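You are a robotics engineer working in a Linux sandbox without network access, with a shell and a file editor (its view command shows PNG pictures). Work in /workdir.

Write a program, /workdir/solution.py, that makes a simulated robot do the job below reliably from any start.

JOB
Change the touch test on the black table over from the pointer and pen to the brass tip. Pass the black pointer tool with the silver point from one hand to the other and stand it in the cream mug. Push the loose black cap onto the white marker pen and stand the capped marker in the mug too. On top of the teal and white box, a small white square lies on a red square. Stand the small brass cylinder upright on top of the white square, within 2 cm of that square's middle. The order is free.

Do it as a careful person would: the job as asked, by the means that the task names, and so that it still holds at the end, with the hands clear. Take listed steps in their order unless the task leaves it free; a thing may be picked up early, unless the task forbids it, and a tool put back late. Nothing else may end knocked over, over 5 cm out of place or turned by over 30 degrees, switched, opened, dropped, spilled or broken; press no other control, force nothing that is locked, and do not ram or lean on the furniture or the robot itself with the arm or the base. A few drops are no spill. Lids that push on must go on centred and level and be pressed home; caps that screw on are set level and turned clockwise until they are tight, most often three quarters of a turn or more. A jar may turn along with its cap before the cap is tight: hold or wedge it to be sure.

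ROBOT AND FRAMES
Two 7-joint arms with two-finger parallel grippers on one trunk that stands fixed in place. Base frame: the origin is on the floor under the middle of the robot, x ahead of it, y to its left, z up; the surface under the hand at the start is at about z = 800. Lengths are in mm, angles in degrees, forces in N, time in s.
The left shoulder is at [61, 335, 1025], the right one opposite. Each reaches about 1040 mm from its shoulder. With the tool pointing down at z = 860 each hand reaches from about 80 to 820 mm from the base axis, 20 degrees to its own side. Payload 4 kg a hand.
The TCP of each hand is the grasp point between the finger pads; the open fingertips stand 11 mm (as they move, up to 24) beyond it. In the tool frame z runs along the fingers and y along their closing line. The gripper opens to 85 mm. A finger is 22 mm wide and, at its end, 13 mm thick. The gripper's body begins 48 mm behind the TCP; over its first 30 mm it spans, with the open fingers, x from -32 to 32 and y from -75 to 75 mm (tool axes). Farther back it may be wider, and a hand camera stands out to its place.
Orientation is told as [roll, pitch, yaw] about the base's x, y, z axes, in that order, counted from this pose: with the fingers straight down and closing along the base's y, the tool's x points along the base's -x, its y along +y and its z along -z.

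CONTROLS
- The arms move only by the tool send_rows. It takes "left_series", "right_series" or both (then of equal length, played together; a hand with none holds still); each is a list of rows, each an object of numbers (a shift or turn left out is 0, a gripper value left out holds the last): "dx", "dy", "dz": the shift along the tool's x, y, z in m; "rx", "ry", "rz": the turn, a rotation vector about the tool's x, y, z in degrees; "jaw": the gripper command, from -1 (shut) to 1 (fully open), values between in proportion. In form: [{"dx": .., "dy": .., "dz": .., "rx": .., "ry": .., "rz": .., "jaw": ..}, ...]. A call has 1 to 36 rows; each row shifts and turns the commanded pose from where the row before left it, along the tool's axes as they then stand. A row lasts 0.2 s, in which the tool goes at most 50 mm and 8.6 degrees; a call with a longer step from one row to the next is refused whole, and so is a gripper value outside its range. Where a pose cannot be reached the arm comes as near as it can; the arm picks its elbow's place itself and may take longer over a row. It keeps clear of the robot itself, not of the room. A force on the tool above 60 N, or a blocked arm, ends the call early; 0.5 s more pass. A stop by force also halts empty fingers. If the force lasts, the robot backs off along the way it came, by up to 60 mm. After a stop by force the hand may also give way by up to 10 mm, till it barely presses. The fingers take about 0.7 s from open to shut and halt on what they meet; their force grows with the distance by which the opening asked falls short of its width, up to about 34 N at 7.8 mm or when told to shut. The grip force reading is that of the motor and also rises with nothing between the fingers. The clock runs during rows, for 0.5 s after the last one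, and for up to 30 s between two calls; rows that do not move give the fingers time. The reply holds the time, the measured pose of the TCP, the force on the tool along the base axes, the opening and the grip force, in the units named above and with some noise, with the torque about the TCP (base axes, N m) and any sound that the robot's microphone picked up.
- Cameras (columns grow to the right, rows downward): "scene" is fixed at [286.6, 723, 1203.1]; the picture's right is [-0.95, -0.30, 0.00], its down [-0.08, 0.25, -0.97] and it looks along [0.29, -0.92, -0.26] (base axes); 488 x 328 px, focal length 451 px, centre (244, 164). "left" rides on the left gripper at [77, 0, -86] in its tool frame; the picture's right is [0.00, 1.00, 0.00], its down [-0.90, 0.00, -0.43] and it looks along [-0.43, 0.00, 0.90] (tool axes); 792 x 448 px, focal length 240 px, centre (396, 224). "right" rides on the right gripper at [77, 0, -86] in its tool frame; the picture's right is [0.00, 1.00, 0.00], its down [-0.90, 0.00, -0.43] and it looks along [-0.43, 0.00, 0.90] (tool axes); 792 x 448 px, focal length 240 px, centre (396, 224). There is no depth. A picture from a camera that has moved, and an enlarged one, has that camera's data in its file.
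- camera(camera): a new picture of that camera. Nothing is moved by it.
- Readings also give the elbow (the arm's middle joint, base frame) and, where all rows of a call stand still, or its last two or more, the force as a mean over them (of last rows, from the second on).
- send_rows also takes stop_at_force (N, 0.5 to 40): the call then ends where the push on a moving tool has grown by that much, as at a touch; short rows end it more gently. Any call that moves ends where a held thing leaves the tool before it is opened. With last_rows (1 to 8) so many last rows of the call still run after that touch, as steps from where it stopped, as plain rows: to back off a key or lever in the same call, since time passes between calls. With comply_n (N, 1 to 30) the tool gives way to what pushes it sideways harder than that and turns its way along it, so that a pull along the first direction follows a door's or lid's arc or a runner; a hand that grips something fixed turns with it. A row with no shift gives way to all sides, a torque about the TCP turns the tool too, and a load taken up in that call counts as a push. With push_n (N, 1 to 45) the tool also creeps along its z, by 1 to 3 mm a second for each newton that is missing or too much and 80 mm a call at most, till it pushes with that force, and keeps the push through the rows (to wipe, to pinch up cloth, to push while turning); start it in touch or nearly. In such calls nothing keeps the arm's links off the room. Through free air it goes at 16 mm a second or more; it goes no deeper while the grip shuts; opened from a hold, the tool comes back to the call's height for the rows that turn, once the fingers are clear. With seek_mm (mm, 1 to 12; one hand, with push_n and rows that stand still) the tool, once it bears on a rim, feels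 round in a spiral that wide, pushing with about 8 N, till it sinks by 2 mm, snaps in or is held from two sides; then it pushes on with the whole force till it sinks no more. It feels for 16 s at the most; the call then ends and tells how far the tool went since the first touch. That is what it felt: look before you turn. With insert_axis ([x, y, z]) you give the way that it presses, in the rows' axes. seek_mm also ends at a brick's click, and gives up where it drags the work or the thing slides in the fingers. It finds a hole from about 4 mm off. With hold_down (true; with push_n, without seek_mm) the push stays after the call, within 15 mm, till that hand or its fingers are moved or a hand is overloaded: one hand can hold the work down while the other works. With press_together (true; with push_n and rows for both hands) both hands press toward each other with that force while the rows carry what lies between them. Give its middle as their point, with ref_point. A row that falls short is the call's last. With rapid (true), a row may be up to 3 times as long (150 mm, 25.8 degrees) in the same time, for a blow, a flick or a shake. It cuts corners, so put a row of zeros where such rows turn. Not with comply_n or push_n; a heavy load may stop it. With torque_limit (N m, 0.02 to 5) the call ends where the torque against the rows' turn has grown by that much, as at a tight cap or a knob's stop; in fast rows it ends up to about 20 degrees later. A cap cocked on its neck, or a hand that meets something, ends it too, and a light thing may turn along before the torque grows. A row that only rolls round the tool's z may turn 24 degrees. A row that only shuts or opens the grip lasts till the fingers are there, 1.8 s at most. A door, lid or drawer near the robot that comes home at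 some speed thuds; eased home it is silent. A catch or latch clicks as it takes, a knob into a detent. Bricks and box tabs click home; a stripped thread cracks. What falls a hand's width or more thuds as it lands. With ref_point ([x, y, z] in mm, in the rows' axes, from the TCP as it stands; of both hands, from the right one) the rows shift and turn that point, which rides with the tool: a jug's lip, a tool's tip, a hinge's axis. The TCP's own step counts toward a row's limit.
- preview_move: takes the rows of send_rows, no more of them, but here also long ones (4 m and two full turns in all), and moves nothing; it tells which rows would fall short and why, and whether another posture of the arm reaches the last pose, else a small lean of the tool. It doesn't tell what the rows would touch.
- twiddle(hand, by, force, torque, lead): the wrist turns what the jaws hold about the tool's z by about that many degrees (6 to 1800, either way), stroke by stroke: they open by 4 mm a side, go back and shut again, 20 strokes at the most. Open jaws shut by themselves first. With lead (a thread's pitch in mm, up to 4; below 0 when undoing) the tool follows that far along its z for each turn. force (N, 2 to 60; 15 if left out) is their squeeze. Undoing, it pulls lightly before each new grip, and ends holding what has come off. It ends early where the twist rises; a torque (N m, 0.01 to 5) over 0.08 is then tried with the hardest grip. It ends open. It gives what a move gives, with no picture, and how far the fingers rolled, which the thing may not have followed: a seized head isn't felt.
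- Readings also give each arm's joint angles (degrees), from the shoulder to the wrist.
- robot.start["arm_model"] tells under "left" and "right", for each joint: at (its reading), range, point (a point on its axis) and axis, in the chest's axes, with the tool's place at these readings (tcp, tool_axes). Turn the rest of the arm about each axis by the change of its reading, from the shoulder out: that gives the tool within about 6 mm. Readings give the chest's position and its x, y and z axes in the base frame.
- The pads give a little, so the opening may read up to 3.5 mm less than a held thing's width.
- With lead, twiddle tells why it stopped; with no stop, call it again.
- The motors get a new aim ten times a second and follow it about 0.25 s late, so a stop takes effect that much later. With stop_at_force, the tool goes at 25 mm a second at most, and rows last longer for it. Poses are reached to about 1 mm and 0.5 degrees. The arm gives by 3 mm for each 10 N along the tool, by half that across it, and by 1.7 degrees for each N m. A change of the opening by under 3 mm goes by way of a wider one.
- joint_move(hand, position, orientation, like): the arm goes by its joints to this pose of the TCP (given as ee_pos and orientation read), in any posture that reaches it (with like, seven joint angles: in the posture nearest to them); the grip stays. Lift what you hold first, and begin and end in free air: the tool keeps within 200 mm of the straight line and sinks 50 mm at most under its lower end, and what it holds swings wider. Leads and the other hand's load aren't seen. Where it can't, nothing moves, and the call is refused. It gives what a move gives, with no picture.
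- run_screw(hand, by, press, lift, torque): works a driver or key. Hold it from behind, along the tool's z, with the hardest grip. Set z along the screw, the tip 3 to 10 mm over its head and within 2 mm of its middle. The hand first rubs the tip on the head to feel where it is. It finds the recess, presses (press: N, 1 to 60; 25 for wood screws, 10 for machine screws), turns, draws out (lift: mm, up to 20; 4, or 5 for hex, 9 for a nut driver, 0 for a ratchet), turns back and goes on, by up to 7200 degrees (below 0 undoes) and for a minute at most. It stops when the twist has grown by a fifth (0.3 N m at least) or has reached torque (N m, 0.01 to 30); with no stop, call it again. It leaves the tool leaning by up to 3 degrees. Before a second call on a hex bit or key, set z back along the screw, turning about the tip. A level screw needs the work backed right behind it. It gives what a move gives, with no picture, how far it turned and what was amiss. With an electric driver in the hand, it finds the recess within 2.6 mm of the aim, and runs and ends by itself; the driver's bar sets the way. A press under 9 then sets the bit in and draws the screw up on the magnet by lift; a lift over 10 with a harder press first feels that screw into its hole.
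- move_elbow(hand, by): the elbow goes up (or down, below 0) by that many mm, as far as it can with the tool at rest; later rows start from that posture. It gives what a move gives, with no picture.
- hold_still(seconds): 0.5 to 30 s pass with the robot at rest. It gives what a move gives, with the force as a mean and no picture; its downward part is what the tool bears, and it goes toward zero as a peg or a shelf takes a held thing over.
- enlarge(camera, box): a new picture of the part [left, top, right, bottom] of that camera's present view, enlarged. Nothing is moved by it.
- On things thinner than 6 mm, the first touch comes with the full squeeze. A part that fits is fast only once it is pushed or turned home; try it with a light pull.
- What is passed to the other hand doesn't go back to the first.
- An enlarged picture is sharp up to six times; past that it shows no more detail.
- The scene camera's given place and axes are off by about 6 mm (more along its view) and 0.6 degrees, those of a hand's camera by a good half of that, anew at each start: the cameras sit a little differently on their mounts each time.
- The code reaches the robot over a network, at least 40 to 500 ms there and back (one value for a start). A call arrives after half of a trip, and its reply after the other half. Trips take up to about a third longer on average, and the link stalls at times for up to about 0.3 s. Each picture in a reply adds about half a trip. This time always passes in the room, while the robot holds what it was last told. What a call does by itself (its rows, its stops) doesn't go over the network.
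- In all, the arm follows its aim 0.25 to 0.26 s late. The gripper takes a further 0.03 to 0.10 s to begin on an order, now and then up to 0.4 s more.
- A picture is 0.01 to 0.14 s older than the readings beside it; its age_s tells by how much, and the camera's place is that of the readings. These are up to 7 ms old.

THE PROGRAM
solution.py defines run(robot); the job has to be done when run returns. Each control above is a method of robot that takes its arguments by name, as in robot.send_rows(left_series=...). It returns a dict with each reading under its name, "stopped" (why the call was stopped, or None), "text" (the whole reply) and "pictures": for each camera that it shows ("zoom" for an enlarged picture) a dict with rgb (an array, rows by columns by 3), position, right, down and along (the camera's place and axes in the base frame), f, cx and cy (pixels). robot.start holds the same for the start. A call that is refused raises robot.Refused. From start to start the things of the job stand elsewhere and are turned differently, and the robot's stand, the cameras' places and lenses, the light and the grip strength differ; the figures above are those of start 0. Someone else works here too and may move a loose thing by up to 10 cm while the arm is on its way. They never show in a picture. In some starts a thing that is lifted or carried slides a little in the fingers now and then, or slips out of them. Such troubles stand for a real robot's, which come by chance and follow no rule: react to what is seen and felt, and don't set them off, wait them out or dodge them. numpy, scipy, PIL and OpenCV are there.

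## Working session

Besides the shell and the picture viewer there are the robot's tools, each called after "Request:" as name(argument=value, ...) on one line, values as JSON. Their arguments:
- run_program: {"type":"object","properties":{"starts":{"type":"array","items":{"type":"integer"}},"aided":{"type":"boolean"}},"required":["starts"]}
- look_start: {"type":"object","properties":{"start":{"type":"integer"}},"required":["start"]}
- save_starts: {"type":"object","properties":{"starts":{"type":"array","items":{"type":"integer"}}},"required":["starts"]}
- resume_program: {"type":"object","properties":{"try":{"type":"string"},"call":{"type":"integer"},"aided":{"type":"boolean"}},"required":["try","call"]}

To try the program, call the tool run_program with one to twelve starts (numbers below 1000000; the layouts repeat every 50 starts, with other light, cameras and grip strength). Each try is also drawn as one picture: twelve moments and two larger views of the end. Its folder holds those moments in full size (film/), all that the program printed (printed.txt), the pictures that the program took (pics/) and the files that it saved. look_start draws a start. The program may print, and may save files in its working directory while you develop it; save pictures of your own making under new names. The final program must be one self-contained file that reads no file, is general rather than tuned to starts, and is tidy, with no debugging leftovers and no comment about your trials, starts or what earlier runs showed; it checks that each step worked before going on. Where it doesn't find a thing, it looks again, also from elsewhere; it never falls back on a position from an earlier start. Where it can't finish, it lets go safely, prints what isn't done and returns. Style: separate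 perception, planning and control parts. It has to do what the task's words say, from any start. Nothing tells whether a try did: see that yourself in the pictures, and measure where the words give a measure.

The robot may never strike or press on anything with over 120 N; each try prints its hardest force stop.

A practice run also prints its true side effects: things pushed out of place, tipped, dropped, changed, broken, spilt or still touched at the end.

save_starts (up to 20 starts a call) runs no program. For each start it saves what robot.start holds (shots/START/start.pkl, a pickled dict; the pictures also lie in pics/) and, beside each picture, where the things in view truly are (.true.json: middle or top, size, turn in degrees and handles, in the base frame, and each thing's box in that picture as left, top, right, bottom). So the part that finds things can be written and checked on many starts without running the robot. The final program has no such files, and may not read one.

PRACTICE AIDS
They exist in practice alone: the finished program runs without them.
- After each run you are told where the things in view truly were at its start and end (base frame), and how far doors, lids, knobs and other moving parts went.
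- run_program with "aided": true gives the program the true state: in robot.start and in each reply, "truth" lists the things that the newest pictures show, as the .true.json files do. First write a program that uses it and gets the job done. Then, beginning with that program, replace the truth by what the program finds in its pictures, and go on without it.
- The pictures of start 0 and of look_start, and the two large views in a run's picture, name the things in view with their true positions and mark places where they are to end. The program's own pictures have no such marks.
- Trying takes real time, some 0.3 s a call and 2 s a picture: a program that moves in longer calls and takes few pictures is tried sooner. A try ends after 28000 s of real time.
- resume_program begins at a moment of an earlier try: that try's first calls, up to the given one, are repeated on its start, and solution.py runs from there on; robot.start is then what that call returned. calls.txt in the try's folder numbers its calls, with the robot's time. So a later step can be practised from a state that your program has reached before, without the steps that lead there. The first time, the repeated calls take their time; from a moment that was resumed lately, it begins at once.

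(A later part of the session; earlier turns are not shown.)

```bash
cd /workdir; cat parts/50_skills.py
```

```text
# --- skills: moving about, keeping track of things, picking, putting and meeting ------

WORK_AREA = (280, 1020, -480, 300)
TABLE_AREA = (220, 1030, -700, 400)
BOX_AREA = (500, 900, 50, 450)
SURVEY = [{"left": tool_pose((400, 170, 1040), 0, 0, -90), "right": tool_pose((400, -200, 1040), 0, 0, 90)},
          {"left": tool_pose((420, 110, 1020), 20, -20, 0), "right": tool_pose((420, -220, 1020), 20, 10, 0)},
          {"left": tool_pose((600, 40, 1020), 35, -25, -10), "right": tool_pose((620, -230, 1020), 35, 10, 0)}]
LEAST_SCORE = {POINTER: 0.28, MARKER: 0.28, CAPPED: 0.28, CAP: 0.30, BRASS: 0.32, MUG: 0.36,
               BOX: 0.45, WHITE_SQUARE: 0.34}
EXPECTED_BONUS = DOUBT = 0.08
LEAST_HELD_SCORE = 0.19
GIVE = 0.7    # mm that a hand steps aside for each newton that pushes it sideways
LOOSE_THINGS = (MUG, MARKER, CAPPED, POINTER, BRASS, CAP)


def outline_points(shape, pose):
    return np.vstack([apply(pose, shape.points), along(pose, shape.length)])


def spots_over(area, counts):
    """Middles of the cells into which an area of the table is cut."""
    x, y = grid(*[np.linspace(low, high, 2 * count + 1)[1::2] for low, high, count in zip(area[::2], area[1::2], counts)])
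    return np.column_stack([x, y, np.full(len(x), TABLE_Z)])


class Skills:
    """Steps that join perception, planning and control; each raises Trouble if it does not work."""

    def __init__(self, robot):
        self.arms = Arms(robot)
        self.eyes = Eyes(self.arms)
        self.scene = Scene()
        self.placed = set()
        self.first_hand = {}
        self.failed_picks = []

    # Moving about

    def body(self, hand, opening=None):
        return hand_spheres(max(self.arms.opening(hand), opening or 0.0), self.scene.loads.get(hand))

    def arm_solids(self, hand, tool=None):
        """An arm as an obstacle, where it is or with its hand at tool."""
        tool, elbow = (self.arms.tool(hand), self.arms.elbow(hand)) if tool is None else (tool, None)
        return arm_solids(hand, tool, self.arms.opening(hand), self.scene.loads.get(hand), elbow)

    def ways(self, hand, goal, others, opening):
        return routes(hand, self.arms.tool(hand), goal, self.body(hand, opening), self.scene.solids() + others)

    def route(self, hand, goal, others, onward=(), opening=None):
        """Waypoints that lead past the other solids to a goal from which the hand can go onward, or None."""
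        ways = self.ways(hand, goal, others, opening)
        return next((way[1:] for way in ways[:3] if self.arms.can_follow(hand, [*way[1:], *onward])), None)

    def follow(self, hand, waypoints, opening=None):
        loaded = hand in self.scene.loads
        self.arms.move(hand, waypoints, None if loaded else opening, step=30.0 if loaded else 45.0)
        self.check_holds()

    def travel(self, hand, goal, onward=(), opening=None):
        """Take a hand to a goal; returns whether there was a way."""
        waypoints = self.route(hand, goal, self.arm_solids(OTHER[hand]), onward, opening)
        if waypoints:
            self.follow(hand, waypoints, opening)
        return bool(waypoints)

    def go_home(self, hand, home=HOME):
        for rise in (0, 60, 120, 0, 60):
            goal = shifted(home[hand], rise * Z)
            if distance_between(self.arms.tool(hand), goal) < 30 or self.travel(hand, goal):
                return
            self.arms.feel(hand, backed_off(self.arms.tool(hand), 35), 10.0)
        raise Trouble(f"the {hand} hand finds no way back")

    def room_for(self, plan, tool):
        """The gap between a hand at work on a plan and the other arm with its hand at tool."""
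        body, other = self.body(plan.hand, plan.opening), self.arm_solids(OTHER[plan.hand], tool)
        return clearance(np.array([plan.hover, plan.tool]), body, other, plan.hand, 100.0).min()

    def make_way(self, plan):
        other = OTHER[plan.hand]
        self.go_home(other, HOME if self.room_for(plan, HOME[other]) > 70 else ASIDE)

    def first_that(self, works, plans, most=8, shunned=()):
        """The first plan for which works is true; plans much like one that has failed are passed over."""
        failed = []
        for plan in plans:
            if all(other.hand != plan.hand or distance_between(other.tool, plan.tool) > 25 for other in [*shunned, *failed]):
                if works(plan):
                    return plan
                failed.append(plan)
                if len(failed) == most:
                    break
        raise Trouble("no way was found to get there")

    def approach(self, plan):
        """Take a hand to a plan's hover, with the other hand out of its way; returns whether there was a way."""
        hand, other = plan.hand, OTHER[plan.hand]
        opening = None if hand in self.scene.loads else plan.opening
        if self.room_for(plan, self.arms.tool(other)) > 25 and self.travel(hand, plan.hover, [plan.tool], opening):
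            return True
        for home, room in ((HOME, 70), (ASIDE, 10)):
            if (distance_between(self.arms.tool(other), home[other]) > 30 and self.room_for(plan, home[other]) > room
                    and self.ways(hand, plan.hover, self.arm_solids(other, home[other]), opening)):
                self.go_home(other, home)
                return self.travel(hand, plan.hover, [plan.tool], opening)
        return False

    def regroup(self):
        """Take both arms aside and into their plain postures."""
        for hand in HANDS:
            self.go_home(hand, ASIDE)
            self.arms.unwind(hand)

    def back_off(self, hand, distance=60.0):
        self.arms.move(hand, [backed_off(self.arms.tool(hand), distance)], step=20.0)

    def note_losses(self):
        """Forget loads that are no longer between the fingers; returns their shapes."""
        lost = []
        for hand, load in list(self.scene.loads.items()):
            if self.arms.opening(hand) < 2 * load.shape.radius - 5.5 or "left the tool" in str(self.arms.reply.get("stopped")):
                self.arms.wait()
            if self.arms.opening(hand) < 3:
                del self.scene.loads[hand]
                pose = self.arms.just_passed(hand) @ load.grip
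                self.scene.last_seen[load.shape] = shifted(pose, (TABLE_Z - load.shape.middle(pose)[2]) * Z)
                lost.append(load.shape)
                self.arms.set_opening(hand, 10.0)
        return lost

    def check_holds(self):
        for shape in self.note_losses():
            raise Trouble(f"the {shape.name} slipped out of the fingers")

    def grips(self, hand, shape):
        return -4.5 < self.arms.opening(hand) - 2 * shape.radius < 4

    # Keeping track of things

    def survey(self):
        """Views of the whole table, with which the cameras are calibrated."""
        views = [self.eyes.view(hand, self.arms.robot.start["pictures"][hand]) for hand in HANDS]
        for poses in SURVEY:
            if self.arms.send({hand: self.arms.path(hand, [poses[hand]], 45.0) for hand in HANDS}):
                break
            views += [self.eyes.wide(hand) for hand in HANDS]
            for hand in HANDS if poses is SURVEY[0] else ():
                self.arms.unwind(hand)
        self.eyes.mount_errors = calibrate(views)
        return views

    def is_explained(self, shape, fit, views):
        """Whether something else that is known accounts for a find."""
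        middle = shape.middle(fit[0])
        for other, pose in self.scene.poses.items():
            if shape is MUG and other in LOOSE_THINGS:
                continue
            if other is not shape and any(solid.distance(middle) < 0 for solid in self.scene.solids_of(other)):
                if other in self.placed or other not in LOOSE_THINGS:
                    return True
                if fit_resting(other, pose, views, 3.0, 1.0)[1] - LEAST_SCORE[other] > fit[1] - LEAST_SCORE[shape] - 0.1:
                    return True
        return False

    def candidates(self, shape, views, area):
        """Fits (pose, score) of a thing on whatever it may rest on."""
        poses = self.scene.poses
        if shape is BOX:
            return [(pose @ turn(Z, 180 * (pose[0, 0] < 0)), score) for pose, score in search(BOX, views, area, count=3)]
        if shape is WHITE_SQUARE:
            return search(shape, views, area, poses[BOX][2, 3], 3)
        found = search(shape, views, area)
        for support, reach in ((BOX, (-98, 98, -152, 152)), (WHITE_SQUARE, (-15, 15, -15, 15))):
            if shape in self.scene.last_seen and support in poses:
                found += search(shape, views, np.repeat(poses[support][:2, 3], 2) + reach, poses[support][2, 3], 2)
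        found = sorted((fit for fit in found if fit[1] > LEAST_SCORE[shape] - DOUBT), key=lambda fit: -fit[1])
        return list(itertools.islice((fit for fit in found if not self.is_explained(shape, fit, views)), 3))

    def second_look(self, shape, fit, views):
        """A doubtful find, judged anew with an enlargement if a camera is still in place."""
        pose, score = fit
        wides = [view for view in views_of(shape, pose, views) if self.eyes.is_current(view)]
        if score > LEAST_SCORE[shape] + 2 * DOUBT or not wides:
            return fit
        return fit_resting(shape, pose, views + self.eyes.close(wides[0], outline_points(shape, pose)), reach=3.0)

    def recognise(self, shape, views, area):
        """Look for a resting thing where it was and within an area; returns whether it was found."""
        scene = self.scene
        pose, score, before = None, 0.0, scene.poses.get(shape, scene.last_seen.get(shape))
        if shape in scene.poses:
            pose, score = fit_resting(shape, before, views)
            pose, score = pose if score > LEAST_SCORE[shape] else before, score + EXPECTED_BONUS
        for fit in self.candidates(shape, views, area):
            if fit[1] > score:
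                pose, score = best_fit([(pose, score), self.second_look(shape, fit, views)])
        if score < LEAST_SCORE[shape]:
            return False
        moved = shape not in scene.poses or distance_between(pose, before) > 10
        if pose is not before:
            pose = fit_resting(shape, pose, views, reach=1.5, finest=0.3)[0]
        scene.poses[shape] = way_round(shape, pose, before) if shape in (BRASS, CAP) else pose
        scene.last_seen.pop(shape, None)
        if shape is MUG and moved:
            scene.handle = handle_bearing(scene.poses[MUG], views)
            for inside in self.placed & {POINTER, CAPPED}:
                scene.poses[inside] = shifted(scene.poses[inside], (pose - before)[:3, 3])
        return True

    def look(self, hand, shape, pose):
        wide = self.eyes.wide(hand)
        return [wide] + self.eyes.close(wide, outline_points(shape, pose))

    def watch(self, hand, point, keep_from=(), **wishes):
        """Take a hand to where its camera sees a point."""
        screens = self.scene.solids() + list(keep_from)
        solids = screens + self.arm_solids(OTHER[hand])
        opening = None if hand in self.scene.loads else FULL_OPENING
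        plans = look_plans(hand, self.arms.tool(hand), point, self.body(hand, opening), solids,
                           screens if keep_from else solids, **wishes)
        self.first_that(lambda plan: self.travel(hand, plan.tool, opening=opening), plans)

    def peer_at(self, point, **wishes):
        """Have the best placed hand look at a point, with the other one out of the way; returns that hand."""
        hand = min(HANDS, key=lambda h: np.linalg.norm(point - SHOULDER[h]) + 400 * (h in self.scene.loads))
        self.go_home(OTHER[hand])
        self.watch(hand, point, **wishes)
        return hand

    def find(self, shape):
        """Look for a thing whose place is not known: round where it was last, then all over the table."""
        if shape in self.scene.poses:
            return
        spots = spots_over(BOX_AREA, (1, 2)) if shape in (BOX, WHITE_SQUARE) else spots_over(TABLE_AREA, (3, 4))
        first = shape.middle(self.scene.last_seen[shape]) if shape in self.scene.last_seen else spots.mean(0)
        ring_round = [first + 110 * heading(angle) for angle in (0, 120, 240)]
        views = []
        for spot in [first, first, *ring_round, *sorted(spots, key=lambda spot: np.linalg.norm(spot - first))]:
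            try:
                hand = self.peer_at(spot + 20 * Z, used=[view.eye for view in views[-1:]], slant=20)
            except Trouble:
                self.check_holds()
                continue
            views.append(self.eyes.wide(hand))
            if self.recognise(shape, views[-1:], around(spot, 200)):
                return
        raise Trouble(f"the {shape.name} was not found")

    def confirm(self, shape, views):
        """Make sure that a thing is where these views show it, and follow neighbours that have been moved."""
        scene = self.scene
        middle = shape.middle(scene.poses[shape])
        if not self.recognise(shape, views, around(middle, 40 if shape is WHITE_SQUARE else 120)):
            scene.forget(shape)
            raise Trouble(f"the {shape.name} is no longer where it was")
        for other in LOOSE_THINGS:
            if other is shape or other in self.placed or other not in scene.poses:
                continue
            pose = scene.poses[other]
            if np.linalg.norm(other.middle(pose) - middle) < 260 and views_of(other, pose, views):
                if fit_resting(other, pose, views, 3.0, 1.0)[1] + EXPECTED_BONUS < LEAST_SCORE[other]:
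                    self.recognise(other, views, around(other.middle(pose), 120))

    def measure_grip(self, hand, wides):
        """Measure how a thing sits in a hand, from enlargements of both cameras' views; returns whether it was seen."""
        load = self.scene.loads[hand]
        points = outline_points(load.shape, self.arms.tool(hand) @ load.grip)
        views = [view for wide in wides for view in self.eyes.close(wide, points)]
        grip, score = fit_held(load.shape, load.grip, views, hand) if views else (load.grip, 0.0)
        if score > LEAST_HELD_SCORE:
            load.grip = grip
        return score > LEAST_HELD_SCORE

    # Picking and putting

    def pick(self, shape, planner):
        """Pick a thing up by the first of planner()'s plans that can be carried out; returns the hand."""
        def approach_alone(plan):
            self.set_aside(plan.hand)
            self.make_way(plan)
            return self.approach(plan)

        shunned, self.failed_picks = self.failed_picks, []
        for _ in range(4):
            self.find(shape)
            plan, expected = self.first_that(approach_alone, planner(), shunned=shunned), self.scene.poses[shape]
            self.confirm(shape, self.look(plan.hand, shape, expected))
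            if distance_between(self.scene.poses[shape], expected) < 12:
                break
        else:
            raise Trouble(f"the {shape.name} does not stay in one place")
        hand, goal = plan.hand, self.scene.poses[shape] @ inverse(expected) @ plan.tool
        self.arms.move(hand, [backed_off(goal, 45)])
        self.arms.settle(hand, backed_off(goal, 45))
        if self.arms.feel(hand, goal, 5.0) and distance_between(self.arms.tool(hand), goal) > 4:
            self.failed_picks = [*shunned, plan]
            self.back_off(hand)
            raise Trouble(f"the hand met something on its way to the {shape.name}")
        self.arms.settle(hand, goal)
        self.close_on(shape, plan)
        self.arms.move(hand, [shifted(goal, 10 * Z), backed_off(shifted(goal, 10 * Z), 40)])
        self.check_holds()
        return hand

    def close_on(self, shape, plan):
        """Shut the fingers on a resting thing, and feel and see whether they hold it as planned."""
        hand, poses = plan.hand, self.scene.poses
        self.arms.set_opening(hand, 0.0)
        self.first_hand.setdefault(shape, hand)
        held, slide = self.arms.tool(hand) @ plan.grip, 0.0
        if shape.length > 100:
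            slide = slide_along(shape, held, self.eyes.wide(hand), LEAST_SCORE[shape])
        if not self.grips(hand, shape) or abs(slide) > 14:
            poses[shape] = held @ make_pose(slide * Z)
            self.arms.set_opening(hand, plan.opening)
            self.back_off(hand)
            raise Trouble(f"the fingers did not close properly on the {shape.name}")
        del poses[shape]
        self.scene.loads[hand] = Load(shape, plan.grip @ make_pose(slide * Z))

    def lower(self, plan):
        """Lower a load until it touches; returns how far above its planned place it stopped."""
        self.arms.settle(plan.hand, plan.hover)
        self.arms.feel(plan.hand, shifted(plan.tool, -12 * Z), 3.0, gently=20.0)
        self.check_holds()
        return self.arms.tool(plan.hand)[2, 3] - plan.tool[2, 3]

    def let_go(self, plan):
        """Open the fingers a little and draw them back; the thing is taken to stay as it was held."""
        hand = plan.hand
        load = self.scene.loads.pop(hand)
        self.scene.poses[load.shape] = self.arms.tool(hand) @ load.grip
        self.arms.set_opening(hand, plan.opening)
        self.back_off(hand)

    def lay_down(self, hand, taker, choices):
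        """Lay a held thing on a free part of the table, where the taker can pick it up in one of the chosen ways."""
        load = self.scene.loads[hand]
        goals, costs = table_goals(self.scene, taker, load, choices)
        plan = self.first_that(self.approach, put_plans(self.scene, hand, self.arms.tool(hand), load, goals, costs, 35))
        self.lower(plan)
        self.let_go(plan)
        middle = load.shape.middle(self.scene.poses[load.shape])
        self.scene.forget(load.shape)
        self.recognise(load.shape, [self.eyes.wide(hand)], around(middle, 80))

    def set_aside(self, hand):
        if hand in self.scene.loads:
            self.lay_down(hand, hand, ANYHOW[self.scene.loads[hand].shape])

    def ways_to_take(self, shape, hands, wanted, helpers=()):
        """Plans to pick a thing up as wanted, or in any way in order to lay it down for a new grasp."""
        def plans(takers, choices, extra=0.0):
            for hand in takers:
                frames, costs = choices(hand)
                costs = costs + REGRASP_COST * (hand in self.scene.loads)
                yield pick_plans(self.scene, hand, self.arms.tool(hand), shape, (frames, costs + extra))

        direct = heapq.merge(*plans(hands, wanted), key=lambda plan: plan.cost)
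        for plan in direct:
            if plan.cost > REGRASP_COST + 0.5:
                fetching = plans([*hands, *helpers], lambda _: ANYHOW[shape], REGRASP_COST)
                yield from heapq.merge([plan], direct, *fetching, key=lambda plan: plan.cost)
                return
            yield plan
        yield from heapq.merge(*plans([*hands, *helpers], lambda _: ANYHOW[shape], REGRASP_COST), key=lambda plan: plan.cost)

    def take(self, shape, hands, wanted, usable, helpers=()):
        """Have one of these hands hold a thing in a usable way, laying it down for a new grasp if need be.

        wanted(hand) gives the grasps that suit what comes next; helpers may fetch what is out of reach.
        """
        for _ in range(3):
            hand = self.scene.holder(shape) or self.pick(shape, lambda: self.ways_to_take(shape, hands, wanted, helpers))
            if hand in hands and usable(hand, self.scene.loads[hand]):
                return hand
            hands = [hand] if hand in hands else hands
            self.lay_down(hand, hands[0], wanted(hands[0]))
        raise Trouble(f"no usable grasp of the {shape.name} was found")

    def bring_over(self, hand, target, planner):
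        """Carry a load to its hover over a target and have the other hand check both; returns the plan."""
        watcher, load = OTHER[hand], self.scene.loads[hand]
        self.find(target)
        plan, watched_at = self.first_that(self.approach, planner()), None
        for _ in range(4):
            if watched_at is None or distance_between(self.arms.tool(watcher), watched_at) > 10:
                busy = [solid for tool in (plan.hover, plan.tool) for solid in arm_solids(hand, tool, plan.opening)]
                self.watch(watcher, load.shape.middle(plan.hover @ load.grip), busy, facing=plan.tool[:3, 1])
                watched_at = self.arms.tool(watcher)
            wides = [self.eyes.wide(h) for h in HANDS]
            self.measure_grip(hand, wides)
            points = outline_points(target, self.scene.poses[target])
            closes = [view for wide in wides for view in self.eyes.close(wide, points, 120.0)]
            self.confirm(target, [self.eyes.latest[watcher], *closes])
            before = self.arms.tool(hand)
            plan = self.first_that(self.approach, planner())
            if distance_between(plan.hover, before) < 30:
                return plan
        raise Trouble(f"the hand does not come to rest over the {target.name}")

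    # Working with both hands

    def meet(self, plans):
        """Bring both hands to their hovers; returns the plan of the hand that is to come closer."""
        def approach_both(plan):
            holder, partner, load = plan.hand, plan.partner, self.scene.loads[plan.hand]
            if clearance(plan.tool[None], self.body(holder), self.arm_solids(partner.hand), holder)[0] < 10:
                self.go_home(partner.hand)
            first = self.route(holder, plan.tool, self.arm_solids(partner.hand), [plan.tool @ make_pose(-70 * Z)])
            waiting = arm_solids(holder, plan.tool, self.arms.opening(holder), load)
            if not (first and self.route(partner.hand, partner.hover, waiting, [partner.tool], partner.opening)):
                return False
            self.follow(holder, first)
            return self.travel(partner.hand, partner.hover, [partner.tool], partner.opening)

        return self.first_that(approach_both, plans).partner

    def held_pose(self, hand):
        return self.arms.tool(hand) @ self.scene.loads[hand].grip

    def hand_on(self, giver, load):
        """Open the giver's fingers, draw them back and make sure that the other hand has the load."""
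        del self.scene.loads[giver]
        self.scene.loads[OTHER[giver]] = load
        self.arms.set_opening(giver, 2 * load.shape.radius + 18)
        self.arms.move(giver, [self.arms.tool(giver) @ make_pose(-70 * Z)])
        self.check_holds()

    def take_over_pointer(self, giver):
        """Close the other hand on the held pointer; returns its load."""
        receiver = OTHER[giver]
        plan = self.meet(handover_plans(self.scene, giver, self.scene.loads[giver]))
        expected = plan.tool @ plan.grip
        self.measure_grip(giver, [self.eyes.wide(hand) for hand in HANDS])
        change = self.held_pose(giver) @ inverse(expected)
        hover, goal = change @ plan.hover, change @ plan.tool
        holding = hand_solids(self.arms.tool(giver), self.arms.opening(giver))
        if clearance(np.array([hover, goal]), hand_spheres(plan.opening), holding).min() < 0:
            raise Trouble("the pointer has slid too far to be taken as planned")
        self.arms.move(receiver, [hover])
        self.arms.settle(receiver, hover)
        if not self.arms.feel(receiver, goal, 4.0):
            self.arms.settle(receiver, goal)
            self.arms.set_opening(receiver, 0.0)
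        if not (self.grips(giver, POINTER) and self.grips(receiver, POINTER)):
            self.arms.set_opening(receiver, plan.opening)
            self.arms.move(receiver, [hover])
            raise Trouble(f"the {receiver} hand did not get hold of the pointer")
        return Load(POINTER, inverse(self.arms.tool(receiver)) @ self.held_pose(giver))

    def aim_cap(self, marker_hand):
        """Line the cap up in front of the nib; returns the cap hand's pose with the cap home."""
        cap_hand, loads, arms = OTHER[marker_hand], self.scene.loads, self.arms
        self.meet(capping_plans(self.scene, marker_hand, loads[marker_hand], loads[cap_hand]))
        for _ in range(4):
            before = arms.tool(cap_hand)
            arms.feel(cap_hand, shifted(before, -PEEK_DEPTH * self.held_pose(marker_hand)[:3, 2]), 4.0)
            self.check_holds()
            wides = [self.eyes.wide(hand) for hand in HANDS]
            measured = [self.measure_grip(hand, wides) for hand in HANDS]
            marker = self.held_pose(marker_hand)
            seats = marker @ seated(np.arange(0, 360, 0.5)) @ inverse(loads[cap_hand].grip)
            seat = seats[np.argmin(distance_between(seats, before, lever=1000.0))]
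            peek, hover = shifted(seat, peek_shift(seat, marker[:3, 2])), shifted(seat, CAP_STANDOFF * marker[:3, 2])
            holding = hand_solids(arms.tool(marker_hand), arms.opening(marker_hand))
            fitting = clearance(np.array([peek, hover, seat]), hand_spheres(2 * CAP.radius), holding).min() > 0
            steady = distance_between(peek, before) < 15
            if not (fitting and all(measured)):
                arms.move(cap_hand, [before])
                raise Trouble("marker or cap has slid too far in the fingers")
            arms.move(cap_hand, [before, peek, hover] if steady else [before, peek])
            self.check_holds()
            if steady:
                arms.settle(cap_hand, hover)
                return seat
        raise Trouble("the cap could not be lined up with the marker")

    def press_cap(self, marker_hand):
        """Push the cap home, giving way sideways, and try it with a light pull; returns the cap hand's load."""
        cap_hand, arms = OTHER[marker_hand], self.arms
        seat, axis = self.aim_cap(marker_hand), self.held_pose(marker_hand)[:3, 2]
        arms.nudge(cap_hand, np.zeros(3))
        unloaded, home = arms.force(cap_hand) - arms.force(marker_hand), seat - arms.tool(marker_hand)

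        def reaction():
            return (arms.force(cap_hand) - arms.force(marker_hand) - unloaded) / 2

        def gap():
            return (arms.tool(cap_hand) - arms.tool(marker_hand) - home)[:3, 3] @ axis

        def advance(distance):
            sideways = reaction() - (reaction() @ axis) * axis
            arms.nudge(cap_hand, GIVE * sideways - distance * axis)
            self.check_holds()

        arms.sounds = ""
        arms.feel(cap_hand, shifted(seat, 3 * axis), 6.0)
        fast = False
        if gap() < 25:
            for _ in range(26):
                if reaction() @ axis > 30 or gap() < -12 or "snap" in arms.sounds:
                    break
                advance(3.0)
            trial = 3.0 if "snap" in arms.sounds else 8.0
            for _ in range(14):
                advance(-max(0.6 * reaction() @ axis, 2.0))
                fast = reaction() @ axis < -trial
                if fast:
                    break
        if not fast:
            arms.move(cap_hand, [shifted(arms.tool(cap_hand), (CAP_STANDOFF - gap()) * axis)], step=10.0)
            raise Trouble("the cap did not go on")
        advance(3.0)
        return Load(CAPPED, self.scene.loads[cap_hand].grip @ inverse(seated(0.0)))
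```

```bash
cd /workdir; cat parts/60_job.py
```

```text
# ======================================================================================
# The job
# ======================================================================================

LEAST_IN_MUG_SCORE = {POINTER: 0.12, CAPPED: 0.17}
SQUARE_TOLERANCE = 12.0
ROUNDS, TRIES = 5, 3


def exists(plans, limit=9.0):
    return any(plan.cost < limit for plan in itertools.islice(plans, 1))


class Job(Skills):
    """The three tasks. Each goes on from the present state, so that it can be called again after trouble."""

    def __init__(self, robot):
        super().__init__(robot)
        self.receiver = None
        self.capped = False
        self.blocked_spots = []
        self.front_down = {}    # which way round each thing has been held over the mug

    def take_stock(self):
        views = self.survey()
        if self.recognise(BOX, views, BOX_AREA):
            self.recognise(WHITE_SQUARE, views, around(self.scene.poses[BOX][:3, 3], 150))
        for shape in (MUG, MARKER, POINTER, BRASS, CAP):
            self.recognise(shape, views, WORK_AREA)
        self.find(BOX)

    def free_hands(self, *needed):
        for hand, load in list(self.scene.loads.items()):
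            if load.shape not in needed:
                self.set_aside(hand)

    # The mug

    def mug_floor(self):
        self.find(MUG)
        return along(self.scene.poses[MUG], MUG_DEPTH)

    def mug_plans(self, hand, load):
        goals, costs = mug_goals(self.scene, load, self.blocked_spots)
        return put_plans(self.scene, hand, self.arms.tool(hand), load, goals, costs, MUG_DEPTH + 35)

    def check_mug(self, shape):
        """Look into the mug from several sides; returns whether a thing stands in it."""
        top, wides, views = self.mug_floor() + (MUG_DEPTH + 20) * Z, [], []
        for _ in range(4):
            hand = self.peer_at(top, used=[view.eye for view in wides], slant=38)
            wides.append(self.eyes.wide(hand))
            views += self.eyes.close(wides[-1], outline_points(MUG, self.scene.poses[MUG]), 50.0)
            if len(views) < 2:
                continue
            self.confirm(MUG, wides[-2:])
            pose, score = fit_in_mug(shape, self.scene.poses[MUG], views[-2:], self.front_down[shape])
            if score > LEAST_IN_MUG_SCORE[shape]:
                self.scene.poses[shape] = pose
                self.scene.last_seen.pop(shape, None)
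                self.placed.add(shape)
                return True
        return False

    def stand_in_mug(self, shape, hands, ends, helpers=()):
        floor = self.mug_floor()
        if shape in self.front_down and shape in self.scene.last_seen and self.check_mug(shape):
            return
        hand = self.take(shape, hands, lambda h: fit_to_stand(h, shape, ends, floor),
                         lambda h, load: exists(self.mug_plans(h, load)), helpers)
        load = self.scene.loads[hand]
        plan = self.bring_over(hand, MUG, lambda: self.mug_plans(hand, load))
        self.front_down[shape] = load.grip[2, 2] > 0
        short = self.lower(plan)
        foot = along(self.held_pose(hand), shape.length * self.front_down[shape])
        self.recognise(MUG, [self.eyes.wide(OTHER[hand])], around(self.mug_floor(), 120))
        if short > 12 or np.linalg.norm((foot - self.mug_floor())[:2]) > MUG_BORE:
            self.blocked_spots.append(foot)
            self.arms.move(hand, [plan.hover])
            raise Trouble(f"the {shape.name} did not go down into the mug")
        self.let_go(plan)
        self.blocked_spots.clear()
        self.scene.forget(shape)
        if not self.check_mug(shape):
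            raise Trouble(f"the {shape.name} is not to be seen in the mug")

    def stow_pointer(self):
        self.free_hands(POINTER)
        self.mug_floor()
        if self.receiver is None:
            hands = [self.first_hand[POINTER]] if POINTER in self.first_hand else HANDS
            giver = self.take(POINTER, hands, lambda _: POINTER_FRONT,
                              lambda hand, load: exists(handover_plans(self.scene, hand, load)))
            load = self.take_over_pointer(giver)
            self.receiver = OTHER[giver]
            self.hand_on(giver, load)
        self.stand_in_mug(POINTER, [self.receiver], POINTER_BUTT)

    def cap_grasps(self, hand):
        """Grasps of the cap's closed end with which the capped marker can be stood in the mug."""
        frames, costs = CAP_END
        return frames, fit_to_stand(hand, CAPPED, (seated(0.0) @ frames, costs), self.mug_floor())[1]

    def find_cap_mouth(self):
        """Look at one end of the cap to see whether it is the open one."""
        cap = self.scene.poses[CAP]
        hand = self.peer_at(CAP.middle(cap), facing=cap[:3, 2])
        views = self.look(hand, CAP, cap)
        self.confirm(CAP, views)
        cap = self.scene.poses[CAP]
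        facing = cap if (views[0].eye - CAP.middle(cap)) @ cap[:3, 2] > 0 else cap @ CAP.reversal
        self.scene.poses[CAP] = facing if shows_mouth(facing, views[-1]) else facing @ CAP.reversal

    def choose_cap_hand(self):
        def effort(hand):
            ways = (self.ways_to_take(CAP, [hand], self.cap_grasps),
                    self.ways_to_take(MARKER, [OTHER[hand]], lambda _: MARKER_MIDDLE))
            return sum(next((plan.cost for plan in way), 20.0) for way in ways)

        held = self.scene.holder(CAP) or OTHER.get(self.scene.holder(MARKER))
        if held:
            return held
        self.find(MARKER)
        return min(HANDS, key=effort)

    def stow_marker(self):
        self.free_hands(MARKER, CAP, CAPPED)
        if not self.capped:
            if self.scene.holder(CAP) is None:
                self.find(CAP)
                if CAP in self.first_hand or abs(self.scene.poses[CAP][2, 2]) < 0.9:
                    self.find_cap_mouth()
            cap_hand = self.choose_cap_hand()
            marker_hand = OTHER[cap_hand]
            self.take(CAP, [cap_hand], self.cap_grasps, lambda _, load: load.grip[2, 2] > 0.1, [marker_hand])
            cap = self.scene.loads[cap_hand]
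            self.take(MARKER, [marker_hand], lambda _: MARKER_MIDDLE,
                      lambda hand, load: exists(capping_plans(self.scene, hand, load, cap)), [cap_hand])
            if self.scene.holder(CAP) is None:
                return
            load = self.press_cap(marker_hand)
            self.capped = True
            self.hand_on(marker_hand, load)
        self.stand_in_mug(CAPPED, HANDS, CAPPED_END)

    # The white square

    def square_plans(self, hand, load):
        return put_plans(self.scene, hand, self.arms.tool(hand), load, *square_goals(self.scene), 35)

    def brass_is_set(self):
        if BRASS not in self.scene.poses:
            return False
        brass, square = self.scene.poses[BRASS], self.scene.poses[WHITE_SQUARE]
        offset = BRASS.middle(brass) - square[:3, 3] - BRASS.length / 2 * Z
        return abs(brass[2, 2]) > 0.95 and abs(offset[2]) < 3 and np.linalg.norm(offset) < SQUARE_TOLERANCE

    def check_square(self):
        """Look whether the brass cylinder stands on the white square."""
        square = self.scene.poses[WHITE_SQUARE][:3, 3]
        self.scene.poses[BRASS] = make_pose(square) @ BRASS.rests[0].pose
        self.placed.discard(BRASS)
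        hand = self.peer_at(square + 20 * Z, slant=45)
        views = self.look(hand, BRASS, self.scene.poses[BRASS])
        self.confirm(BRASS, views)
        self.confirm(WHITE_SQUARE, views)
        if self.brass_is_set():
            self.placed.add(BRASS)

    def set_brass(self):
        self.free_hands(BRASS)
        self.find(WHITE_SQUARE)
        if self.scene.holder(BRASS) is None:
            self.find(BRASS)
        if not self.brass_is_set():
            square = self.scene.poses[WHITE_SQUARE][:3, 3]
            hand = self.take(BRASS, HANDS, lambda h: fit_to_stand(h, BRASS, BRASS_TOP, square),
                             lambda h, load: exists(self.square_plans(h, load)))
            plan = self.bring_over(hand, WHITE_SQUARE, lambda: self.square_plans(hand, self.scene.loads[hand]))
            if abs(self.lower(plan)) > 8:
                self.arms.move(hand, [plan.hover])
                raise Trouble("the brass cylinder did not come down on the white square")
            self.let_go(plan)
        self.check_square()

    # The whole

    def attempt(self, step, *arguments):
        try:
            step(*arguments)
        except (Trouble, self.arms.robot.Refused) as trouble:
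            self.note_losses()
            print("Trouble:", trouble)

    def release(self, hand):
        """Set down whatever a hand still holds, if need be right where the hand is."""
        self.attempt(self.set_aside, hand)
        if self.scene.loads.pop(hand, None):
            tool = self.arms.tool(hand)
            self.arms.feel(hand, shifted(tool, (TABLE_Z - tool[2, 3]) * Z), 3.0)
            self.arms.set_opening(hand, self.arms.opening(hand) + 20)
            self.back_off(hand)

    def do(self):
        tasks = {POINTER: (self.stow_pointer, "the pointer is not passed over and standing in the mug"),
                 CAPPED: (self.stow_marker, "the marker is not capped and standing in the mug"),
                 BRASS: (self.set_brass, "the brass cylinder is not standing on the white square")}
        self.attempt(self.take_stock)
        for _ in range(ROUNDS if BOX in self.scene.poses else 0):
            for shape, (task, _) in tasks.items():
                for _ in range(TRIES):
                    if shape not in self.placed:
                        self.attempt(task)
                self.attempt(self.free_hands)
                if shape not in self.placed:
                    self.attempt(self.regroup)
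            if self.placed == set(tasks):
                break
        for hand in HANDS:
            self.attempt(self.release, hand)
        for hand in HANDS:
            self.attempt(self.go_home, hand)
        missing = [report for shape, (_, report) in tasks.items() if shape not in self.placed]
        print("Not done: " + "; ".join(missing) if missing else "Done.")


def run(robot):
    Job(robot).do()
```

```bash
cd /workdir; cat parts/32_plans.py
```

```text
# --- ways through free air -------------------------------------------------------------

HOME = {hand: tool_pose((465, 300 * SIDE[hand], 950), 15, -30 * SIDE[hand], -30 * SIDE[hand]) for hand in HANDS}
ASIDE = {hand: tool_pose((350, 470 * SIDE[hand], 1020), 15, 10 * SIDE[hand], 0) for hand in HANDS}


def glide(hand, waypoints, step=35.0, turn_step=8.0):
    """Closely spaced poses through the waypoints, along which lean and twist change evenly."""
    poses = [waypoints[0]]
    for ends in map(np.array, zip(waypoints, waypoints[1:])):
        state = np.column_stack([ends[:, :3, 3], swing(ends[:, :3, 2]), twist_of(hand, ends)])
        change = state[1] - state[0]
        turning = np.linalg.norm(change[3:6]) + abs(change[6])
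        count = int(max(np.linalg.norm(change[:3]) / step, turning / turn_step)) + 1
        states = state[0] + np.linspace(0, 1, count + 1)[1:, None] * change
        poses.extend(make_pose(states[:, :3], rotation(states[:, 3:6]) @ rotation(states[:, 6:] * Z) @ WORKING_AXES))
    return np.array(poses)


def threaded(hand, start, goal, toll, step=20.0, patience=900):
    """Waypoints of a search in short steps through tight places; toll(poses) is the cost of passing them."""
    turning = glide(hand, [start, goal], turn_step=2.0)[:, :3, :3]
    moves = np.column_stack(grid(*[(-1, 0, 1)] * 3))
    queue, seen = [(0.0, 0.0, ((0, 0, 0),))], {(0, 0, 0)}

    def poses_at(cells):
        points = start[:3, 3] + step * np.array(cells)
        gone, left = (np.linalg.norm(points - end[:3, 3], axis=1) for end in (start, goal))
        share = ramp(gone / (gone + left + 1e-9), 0.3, 0.7)
        return make_pose(points, turning[np.round(share * (len(turning) - 1)).astype(int)]), left / step

    while queue and patience:
        _, cost, way = heapq.heappop(queue)
        if poses_at(way[-1:])[1][0] < 1:
            return [*poses_at(way)[0], goal]
        cells = [cell for cell in map(tuple, way[-1] + moves) if cell not in seen]
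        seen.update(cells)
        if cells:
            poses, left = poses_at(cells)
            costs = cost + np.linalg.norm(np.subtract(cells, way[-1]), axis=1) * (1 + toll(poses))
            for k in np.flatnonzero(np.isfinite(costs)):
                heapq.heappush(queue, (costs[k] + 3 * left[k], costs[k], (*way, cells[k])))
        patience -= 1
    return [start, goal]


def routes(hand, start, goal, spheres, solids):
    """Lists of waypoints that lead clear from start to goal, the best first."""
    def raised(pose, z):
        return shifted(pose, max(z - pose[2, 3], 0) * Z)

    def plain_gaps(poses):
        return np.minimum(clearance(poses, spheres, solids, hand), table_gap(poses, spheres) + 5)

    def gaps_at(poses):
        """Gaps, with the tightness of either end excused close to that end."""
        return plain_gaps(poses) + sum(excused * (distance_between(poses, end) < 45) for end, excused in ends)

    def cost_of(waypoints):
        poses = glide(hand, waypoints, 15.0, 4.0)
        gaps, awkward = gaps_at(poses), np.minimum(strain(hand, poses, slack=1.08), 20).max()
        return len(poses) / 80 + crowding(gaps.min(), 30) + crowding(gaps, 40).mean() + awkward / 4

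    first, last = plain_gaps(np.array([start, goal]))
    if last <= 0:
        return []
    ends = [(start, max(4 - first, 0)), (goal, max(4 - last, 0))]
    options = [[start, goal]]
    for z in (930, 990, 1050, 1110):
        up, over = raised(start, z), raised(goal, z)
        options += [[start, up, over, goal], [start, up, raised(HOME[hand], z), over, goal],
                    [start, up, make_pose(over[:3, 3], up[:3, :3]), over, goal],
                    [start, up, make_pose(up[:3, 3], over[:3, :3]), over, goal]]
    costs = [cost_of(waypoints) for waypoints in options]
    if min(costs) > 1.8:
        def toll(poses):
            return 4 * crowding(gaps_at(poses) - 2, 30) + strain(hand, poses, slack=1.04)

        tight_first = first < last
        way = threaded(hand, *((start, goal) if tight_first else (goal, start)), toll)
        options.append(way if tight_first else way[::-1])
        costs.append(cost_of(options[-1]))
    return [options[k] for k in np.argsort(costs) if np.isfinite(costs[k])]


# --- choosing where a hand goes --------------------------------------------------------

@dataclass
class Plan:
    """A hand pauses at hover and then works at tool; grip is that of a thing which it is to take."""
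    hand: str
    cost: float
    hover: np.ndarray
    tool: np.ndarray
    opening: float = None
    grip: np.ndarray = None
    partner: "Plan" = None


def best_first(costs, further, batch=200, most=6000):
    """(index, cost) in about rising order; the further, dearer cost is worked out batch by batch."""
    order = np.argsort(costs)[:min(np.isfinite(costs).sum(), most)]
    waiting = []
    for start in range(0, len(order), batch):
        indices = order[start:start + batch]
        waiting = sorted(waiting + [w for w in zip(costs[indices] + further(indices), indices) if np.isfinite(w[0])])
        while waiting and waiting[0][0] < costs[indices[-1]] + 0.4 * (1 + start / batch):
            yield waiting.pop(0)[::-1]
    yield from (w[::-1] for w in waiting)


def backed_off(tools, distance):
    """Tool poses drawn back halfway between their own axis and straight up."""
    return shifted(tools, distance * unit(Z - tools[..., :3, 2]))


def rolls_of(shape):
    return np.arange(0, 360, 90 if shape is POINTER else 15)


def grasps(shape, stations, slants, favourite, sides=(0, 180)):
    """Tool poses in a thing's frame with their costs.

    The pads meet the axis at a station, a depth behind the fingertips; the tool is slanted
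    against the axis, and its camera is toward the back end (side 0) or the front end (180).
    """
    station, slant, depth, side, roll = grid(stations, slants, (-2, 0, 2, 4, 6.5, 9, 12), sides, rolls_of(shape))
    overlap = depth * np.sin(np.radians(slant)) + 11 * np.abs(np.cos(np.radians(slant)))
    frames = (turn(Z, roll) @ make_pose(np.outer(station, Z)) @ turn(Y, slant) @ turn(Z, side)
              @ make_pose(np.outer(depth - fingertip(2 * shape.radius), Z)))
    costs = ((station - favourite[0]) / 25) ** 2 + ((slant - favourite[1]) / 45) ** 2 + (12 - depth) / 12
    firm = overlap > (1.5 if shape is POINTER else 3.5)
    return frames[firm], (costs + np.maximum(6.5 - overlap, 0) / 4)[firm]


def from_either_end(shape, choices):
    frames, costs = choices
    return np.concatenate([frames, shape.reversal @ frames]), np.tile(costs, 2)


END_SLANTS = (30, 40, 50, 60)
ANY_SLANTS = np.arange(20, 161, 10)
POINTER_FRONT = grasps(POINTER, (48, 56), ANY_SLANTS[2:-2], (56, 95))
POINTER_BUTT = grasps(POINTER, (12,), END_SLANTS, (12, 45))
MARKER_MIDDLE = grasps(MARKER, (30, 45, 58), (60, 75, 90, 105), (55, 85), sides=(180,))
CAP_END = grasps(CAP, (10,), (15, 25, 35, 45, 55), (10, 35))
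CAPPED_END = from_either_end(CAPPED, grasps(CAPPED, (16,), END_SLANTS, (16, 45)))
BRASS_TOP = grasps(BRASS, (15,), END_SLANTS, (15, 42))
ANYHOW = {POINTER: grasps(POINTER, (14, 28, 42, 56), ANY_SLANTS, (42, 90)),
          MARKER: grasps(MARKER, (20, 50, 80), ANY_SLANTS, (55, 90)),
          CAPPED: grasps(CAPPED, (40, 71, 102), ANY_SLANTS, (71, 90)),
          CAP: grasps(CAP, (12, 21, 30), ANY_SLANTS, (15, 75)),
          BRASS: grasps(BRASS, (12, 20, 28), ANY_SLANTS, (20, 90))}
REGRASP_COST = 2.5


def pick_plans(scene, hand, now, shape, choices):
    """Ways to pick up a resting thing. Closing askew, the fingers turn and roll a lying thing into line."""
    pose, width = scene.poses[shape], 2 * shape.radius
    frames, costs = choices
    askew = abs(pose[2, 2]) < 0.5
    usable = np.flatnonzero(table_gap(pose @ frames, hand_spheres(width)) > 1.5)
    index, skew, roll, spare = grid(usable, np.arange(-48, 49, 12) if askew else (0,),
                                    (-16, -8, 0, 8, 16) if askew and shape is POINTER else (0,), (6, 12))
    frames, costs = frames[index.astype(int)], costs[index.astype(int)]
    openings = 2 * (shape.radius + spare + 11 * np.abs(np.sin(np.radians(skew)))) / np.cos(np.radians(skew))
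    openings = np.minimum(4 * np.ceil(openings / 4), FULL_OPENING)
    tools = turned_about(pose @ turn(Z, roll) @ frames, along(pose @ frames, fingertip(width) - 8), np.outer(skew, Z))
    hovers = backed_off(tools, 70)
    costs = (costs + (skew / 30) ** 2 + 0.4 * (spare < 10) + 12 * tools[:, 2, 1] ** 2 + distance_between(hovers, now) / 1500
             + np.maximum(strain(hand, tools), strain(hand, hovers)))
    for opening in np.unique(openings):
        group = (openings == opening) & np.isfinite(costs)
        costs[group] += crowding(table_gap(tools[group], hand_spheres(opening)) - 1.5, 2.0) / 3
    solids, itself = scene.solids(without=shape), thing_solids(shape, pose, margin=1.0)

    def further(indices):
        extra = np.zeros(len(indices))
        for opening in np.unique(openings[indices]):
            group = openings[indices] == opening
            way = np.stack([backed_off(tools[indices[group]], distance) for distance in (0, 20, 45, 70)])
            spheres = hand_spheres(opening)
            extra[group] = (crowding(clearance(way, spheres, solids, hand).min(0))
                            + crowding(clearance(way[:2], spheres, itself).min(0), 3.0))
        return extra

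    for k, cost in best_first(costs, further):
        yield Plan(hand, cost, hovers[k], tools[k], openings[k], inverse(frames[k]))


def put_plans(scene, hand, now, load, goals, costs, rise):
    """Ways to lower a held thing by rise to one of the goal poses and to draw the hand back."""
    width = 2 * load.shape.radius
    loaded, opened = hand_spheres(width, load), hand_spheres(width + 16)
    tools = goals @ inverse(load.grip)
    short = np.maximum(-table_gap(tools, hand_spheres(width)), 0)
    tools = shifted(tools, np.outer(short, Z))
    hovers = shifted(tools, rise * Z)
    costs = (costs + np.maximum(strain(hand, tools), strain(hand, hovers)) + distance_between(hovers, now) / 500
             + np.where(short < 15, short / 3, np.inf))
    solids = scene.solids()

    def further(indices):
        down = np.stack([shifted(tools[indices], z * Z) for z in np.linspace(10, rise, 2 + int(rise / 30))])
        back = np.stack([backed_off(tools[indices], distance) for distance in (0, 60)])
        return (crowding(clearance(down, loaded, solids, hand).min(0), 10.0)
                + crowding(clearance(back, opened, solids, hand).min(0)))

    for k, cost in best_first(costs, further, batch=120):
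        yield Plan(hand, cost, hovers[k], tools[k], width + 16)


def upright_goals(shape, front_down, feet, leans):
    """Poses that stand a thing on one end at each foot with its lean, at all yaws."""
    index, yaw = grid(range(len(feet)), np.arange(0, 360, 10))
    index = index.astype(int)
    goals = make_pose(feet[index], rotation(leans[index])) @ turn(Z, yaw) @ standing(shape.length).pose
    return (goals if front_down else goals @ shape.reversal), index


def fit_to_stand(hand, shape, choices, foot):
    """The grasps, each with the least strain of standing the thing at foot added to its cost."""
    frames, costs = choices
    goals = make_pose(foot) @ turn(Z, np.arange(0, 360, 15)) @ standing(shape.length).pose
    upended = np.where(frames[:, 2:3, 2:3] > 0, frames, shape.reversal @ frames)
    camera_low = upended[:, 2, 0] > 0
    return frames, costs + strain(hand, goals @ upended[:, None]).min(1) + 0.7 * camera_low


def square_goals(scene):
    goals, index = upright_goals(BRASS, True, scene.poses[WHITE_SQUARE][None, :3, 3], np.zeros((1, 3)))
    return goals, np.zeros(len(index))


def mug_goals(scene, load, avoided=()):
    """Poses in the mug that lean toward its wall, away from the spots where the thing was stopped."""
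    side, offset, lean = grid(np.arange(0, 360, 30), (4, 10, 16, 22), (0, 4, 8))
    feet = along(scene.poses[MUG], MUG_DEPTH) + heading(side) * offset[:, None]
    leans = np.cross(Z, heading(side)) * lean[:, None]
    costs = (8 - lean) / 20 + sum(2 * (np.linalg.norm((feet - spot)[:, :2], axis=1) < 12) for spot in avoided)
    fits = offset + MUG_DEPTH * np.tan(np.radians(lean)) + load.shape.radius < MUG_BORE - 4
    goals, index = upright_goals(load.shape, load.grip[2, 2] > 0, feet[fits], leans[fits])
    return goals, costs[fits][index]


def room_round(scene, points):
    """How far it is from points on the table to whatever stands there."""
    column = np.array([(0, 0, 15, 0), (0, 0, 60, 0)], float)
    return clearance(make_pose(points), column, scene.solids(), far=200.0)


def table_goals(scene, taker, load, choices):
    """Poses on free parts of the table from which a hand can take the thing up again in a chosen way."""
    shape, (frames, prices) = load.shape, choices
    x, y, yaw = grid((440, 500, 560, 620, 680), np.arange(-300, 121, 60), np.arange(0, 360, 15))
    places = make_pose(np.column_stack([x, y, np.full(len(x), TABLE_Z)])) @ turn(Z, yaw)
    room = 2 * crowding(room_round(scene, places[:, :3, 3]) - shape.length / 2, 70)
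    goals, costs = [], []
    for rest in shape.rests:
        tools = shifted(rest.pose, TABLE_Z * Z) @ frames
        level = (table_gap(tools, hand_spheres(2 * shape.radius)) > 1.5) & (np.abs(tools[:, 2, 1]) < 0.1)
        few = np.flatnonzero(level)[np.argsort(prices[level])[:12]]
        tools = (places @ rest.pose)[:, None] @ frames[few]
        efforts = strain(taker, tools) + prices[few]
        again = np.full(len(places), 5.0)
        if len(few):
            easiest = tools[np.arange(len(places)), efforts.argmin(1)]
            gaps = clearance(easiest, hand_spheres(2 * shape.radius + 24), scene.solids(), taker)
            again = np.minimum(again, efforts.min(1) + crowding(gaps - 10, 30))
        for roll, pitch in itertools.product(rolls_of(shape), (0, -18, 18)) if rest.period else [(0, 0)]:
            on_one_end = turned_about(rest.pose, along(rest.pose, shape.length * (pitch < 0)), -pitch * Y)
            goals.append(places @ on_one_end @ turn(Z, roll))
            costs.append(again + room + abs(pitch) / 6)
    return np.concatenate(goals), np.concatenate(costs)


def meeting_tools(scene, holder):
    """Tool poses low over a free part of the table between the arms, with their costs."""
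    x, y = grid((420, 470, 520), np.arange(-150, 101, 50))
    spots = np.column_stack([x, y, np.full(len(x), TABLE_Z)])
    prices = np.abs(x - 470) / 300 + np.abs(y) / 200 + 2 * np.maximum(1 - room_round(scene, spots) / 130, 0)
    spot, height, tilt, azimuth, twist = grid(np.argsort(prices)[:2], (110, 170), np.arange(15, 91, 15),
                                              np.arange(-120, 121, 20), np.arange(-135, 136, 15))
    spot = spot.astype(int)
    tools = tool_pose(spots[spot] + np.outer(height, Z), tilt, azimuth, twist)
    costs = strain(holder, tools) + (height - 110) / 150 + 3 * np.maximum(tools[:, 2, 1] ** 2 - 0.5, 0)
    best = np.argsort(costs)[:2500]
    return tools[best], costs[best]


def meeting_plans(scene, holder, load, choices, backs, opening, brought=None):
    """Ways for the other hand, open that wide or bringing a load, to meet a held thing in the air.

    The choices are its tool poses in the thing's frame, and backs the shifts from them to its hover.
    """
    partner, (frames, prices) = OTHER[holder], choices
    width, spheres = 2 * load.shape.radius, hand_spheres(opening)
    near, off = load.grip @ frames, load.grip @ shifted(frames, backs)
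    in_the_way = hand_solids(np.eye(4), width + 16) + hand_solids(make_pose(-30 * Z), width + 16)
    prices = prices + crowding(clearance(np.stack([near, (near + off) / 2, off]), spheres, in_the_way).min(0))
    kept = np.argsort(prices)[:min(np.isfinite(prices).sum(), 32)]

    tools, own = meeting_tools(scene, holder)
    meets = tools[:, None] @ near[kept]
    apart = (along(tools, -WRIST_TO_TCP)[:, None, 1] - along(meets, -WRIST_TO_TCP)[..., 1]) * SIDE[holder]
    costs = (own[:, None] + prices[kept] + strain(partner, meets) + crowding(apart - 150, 280)).ravel()
    solids = scene.solids()

    def poses_of(indices):
        tool, choice = tools[indices // len(kept)], kept[indices % len(kept)]
        return tool, tool @ near[choice], tool @ off[choice]

    def further(indices):
        tool, meet, hover = poses_of(indices)
        extra = strain(partner, hover) / 2 + strain(holder, tool @ make_pose(-70 * Z)) / 2
        for hand, poses, body in ((holder, tool, hand_spheres(width, load)), (partner, meet, spheres),
                                  (partner, hover, hand_spheres(opening, brought))):
            extra += crowding(np.minimum(clearance(poses, body, solids, hand), table_gap(poses, body)) - 10, 30)
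        return extra

    for k, cost in best_first(costs, further, batch=120):
        tool, meet, hover = poses_of(k)
        yield Plan(holder, cost, tool, tool, partner=Plan(partner, cost, hover, meet, opening, inverse(meet) @ tool @ load.grip))


def handover_plans(scene, giver, load):
    frames, costs = fit_to_stand(OTHER[giver], POINTER, POINTER_BUTT, along(scene.poses[MUG], MUG_DEPTH))
    return meeting_plans(scene, giver, load, (frames, costs), -60 * frames[:, :3, 2], 2 * POINTER.radius + 22)


CAP_STANDOFF, PEEK_DEPTH = 38.0, 32.0


def seated(roll):
    """The cap's pose on the marker."""
    return make_pose(CAPPED.length * Z) @ turn(Z, roll) @ turn(X, 180)


def peek_shift(tools, axis):
    """From where the cap is home to ahead of the nib and aside; PEEK_DEPTH farther in, both cameras see both things."""
    return CAP_STANDOFF * axis - 35 * unit(tools[..., :3, 0] - (tools[..., :3, 0] @ axis)[..., None] * axis)


def capping_plans(scene, holder, marker, cap):
    frames = seated(rolls_of(CAP)) @ inverse(cap.grip)
    in_line = np.abs((marker.grip @ frames)[:, 1, 1])    # crossed hands see each other's load from the side
    return meeting_plans(scene, holder, marker, (frames, 3 * in_line ** 2), peek_shift(frames, Z), 2 * CAP.radius, cap)


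def look_plans(hand, now, point, spheres, solids, screens, facing=None, used=(), slant=75):
    """Poses from which the hand's camera sees a point past the screens.

    It should look along facing (either way), if that is given, not from an eye used before,
    and not much more than slant from straight down.
    """
    tilt, azimuth, twist, distance = grid(np.arange(5, 80, 12.5), np.arange(-180, 180, 20),
                                          np.arange(-90, 91, 30), (220, 300, 400))
    tools = tool_pose(np.zeros(3), tilt, azimuth, twist)
    sights = tools[:, :3, :3] @ SIGHT
    eyes = point - distance[:, None] * sights
    tools = shifted(tools, eyes - tools[:, :3, :3] @ CAMERA_PLACE)
    costs = (strain(hand, tools) + distance / 300 + distance_between(tools, now) / 700
             + crowding(table_gap(tools, spheres) - 30, 40) + (np.maximum(angle_between(-Z, sights) - slant, 0) / 12) ** 2)
    if facing is not None:
        costs += 3 * (1 - np.abs(sights @ facing))
    for eye in used:
        costs += 3 * np.maximum(1 - angle_between(-sights, eye - point) / 50, 0)

    def further(indices):
        reaches = np.arange(40, 380, 12)
        beads = np.array([(*(CAMERA_PLACE + reach * SIGHT), 8.0) for reach in reaches])
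        hidden = [clearance(tools[k][None], beads[reaches < distance[k] - 50], screens)[0] < 0 for k in indices]
        return crowding(clearance(tools[indices], spheres, solids, hand, 60.0) - 15, 40) + 3.0 * np.array(hidden)

    for k, cost in best_first(costs, further, batch=80):
        yield Plan(hand, cost, tools[k], tools[k])
```

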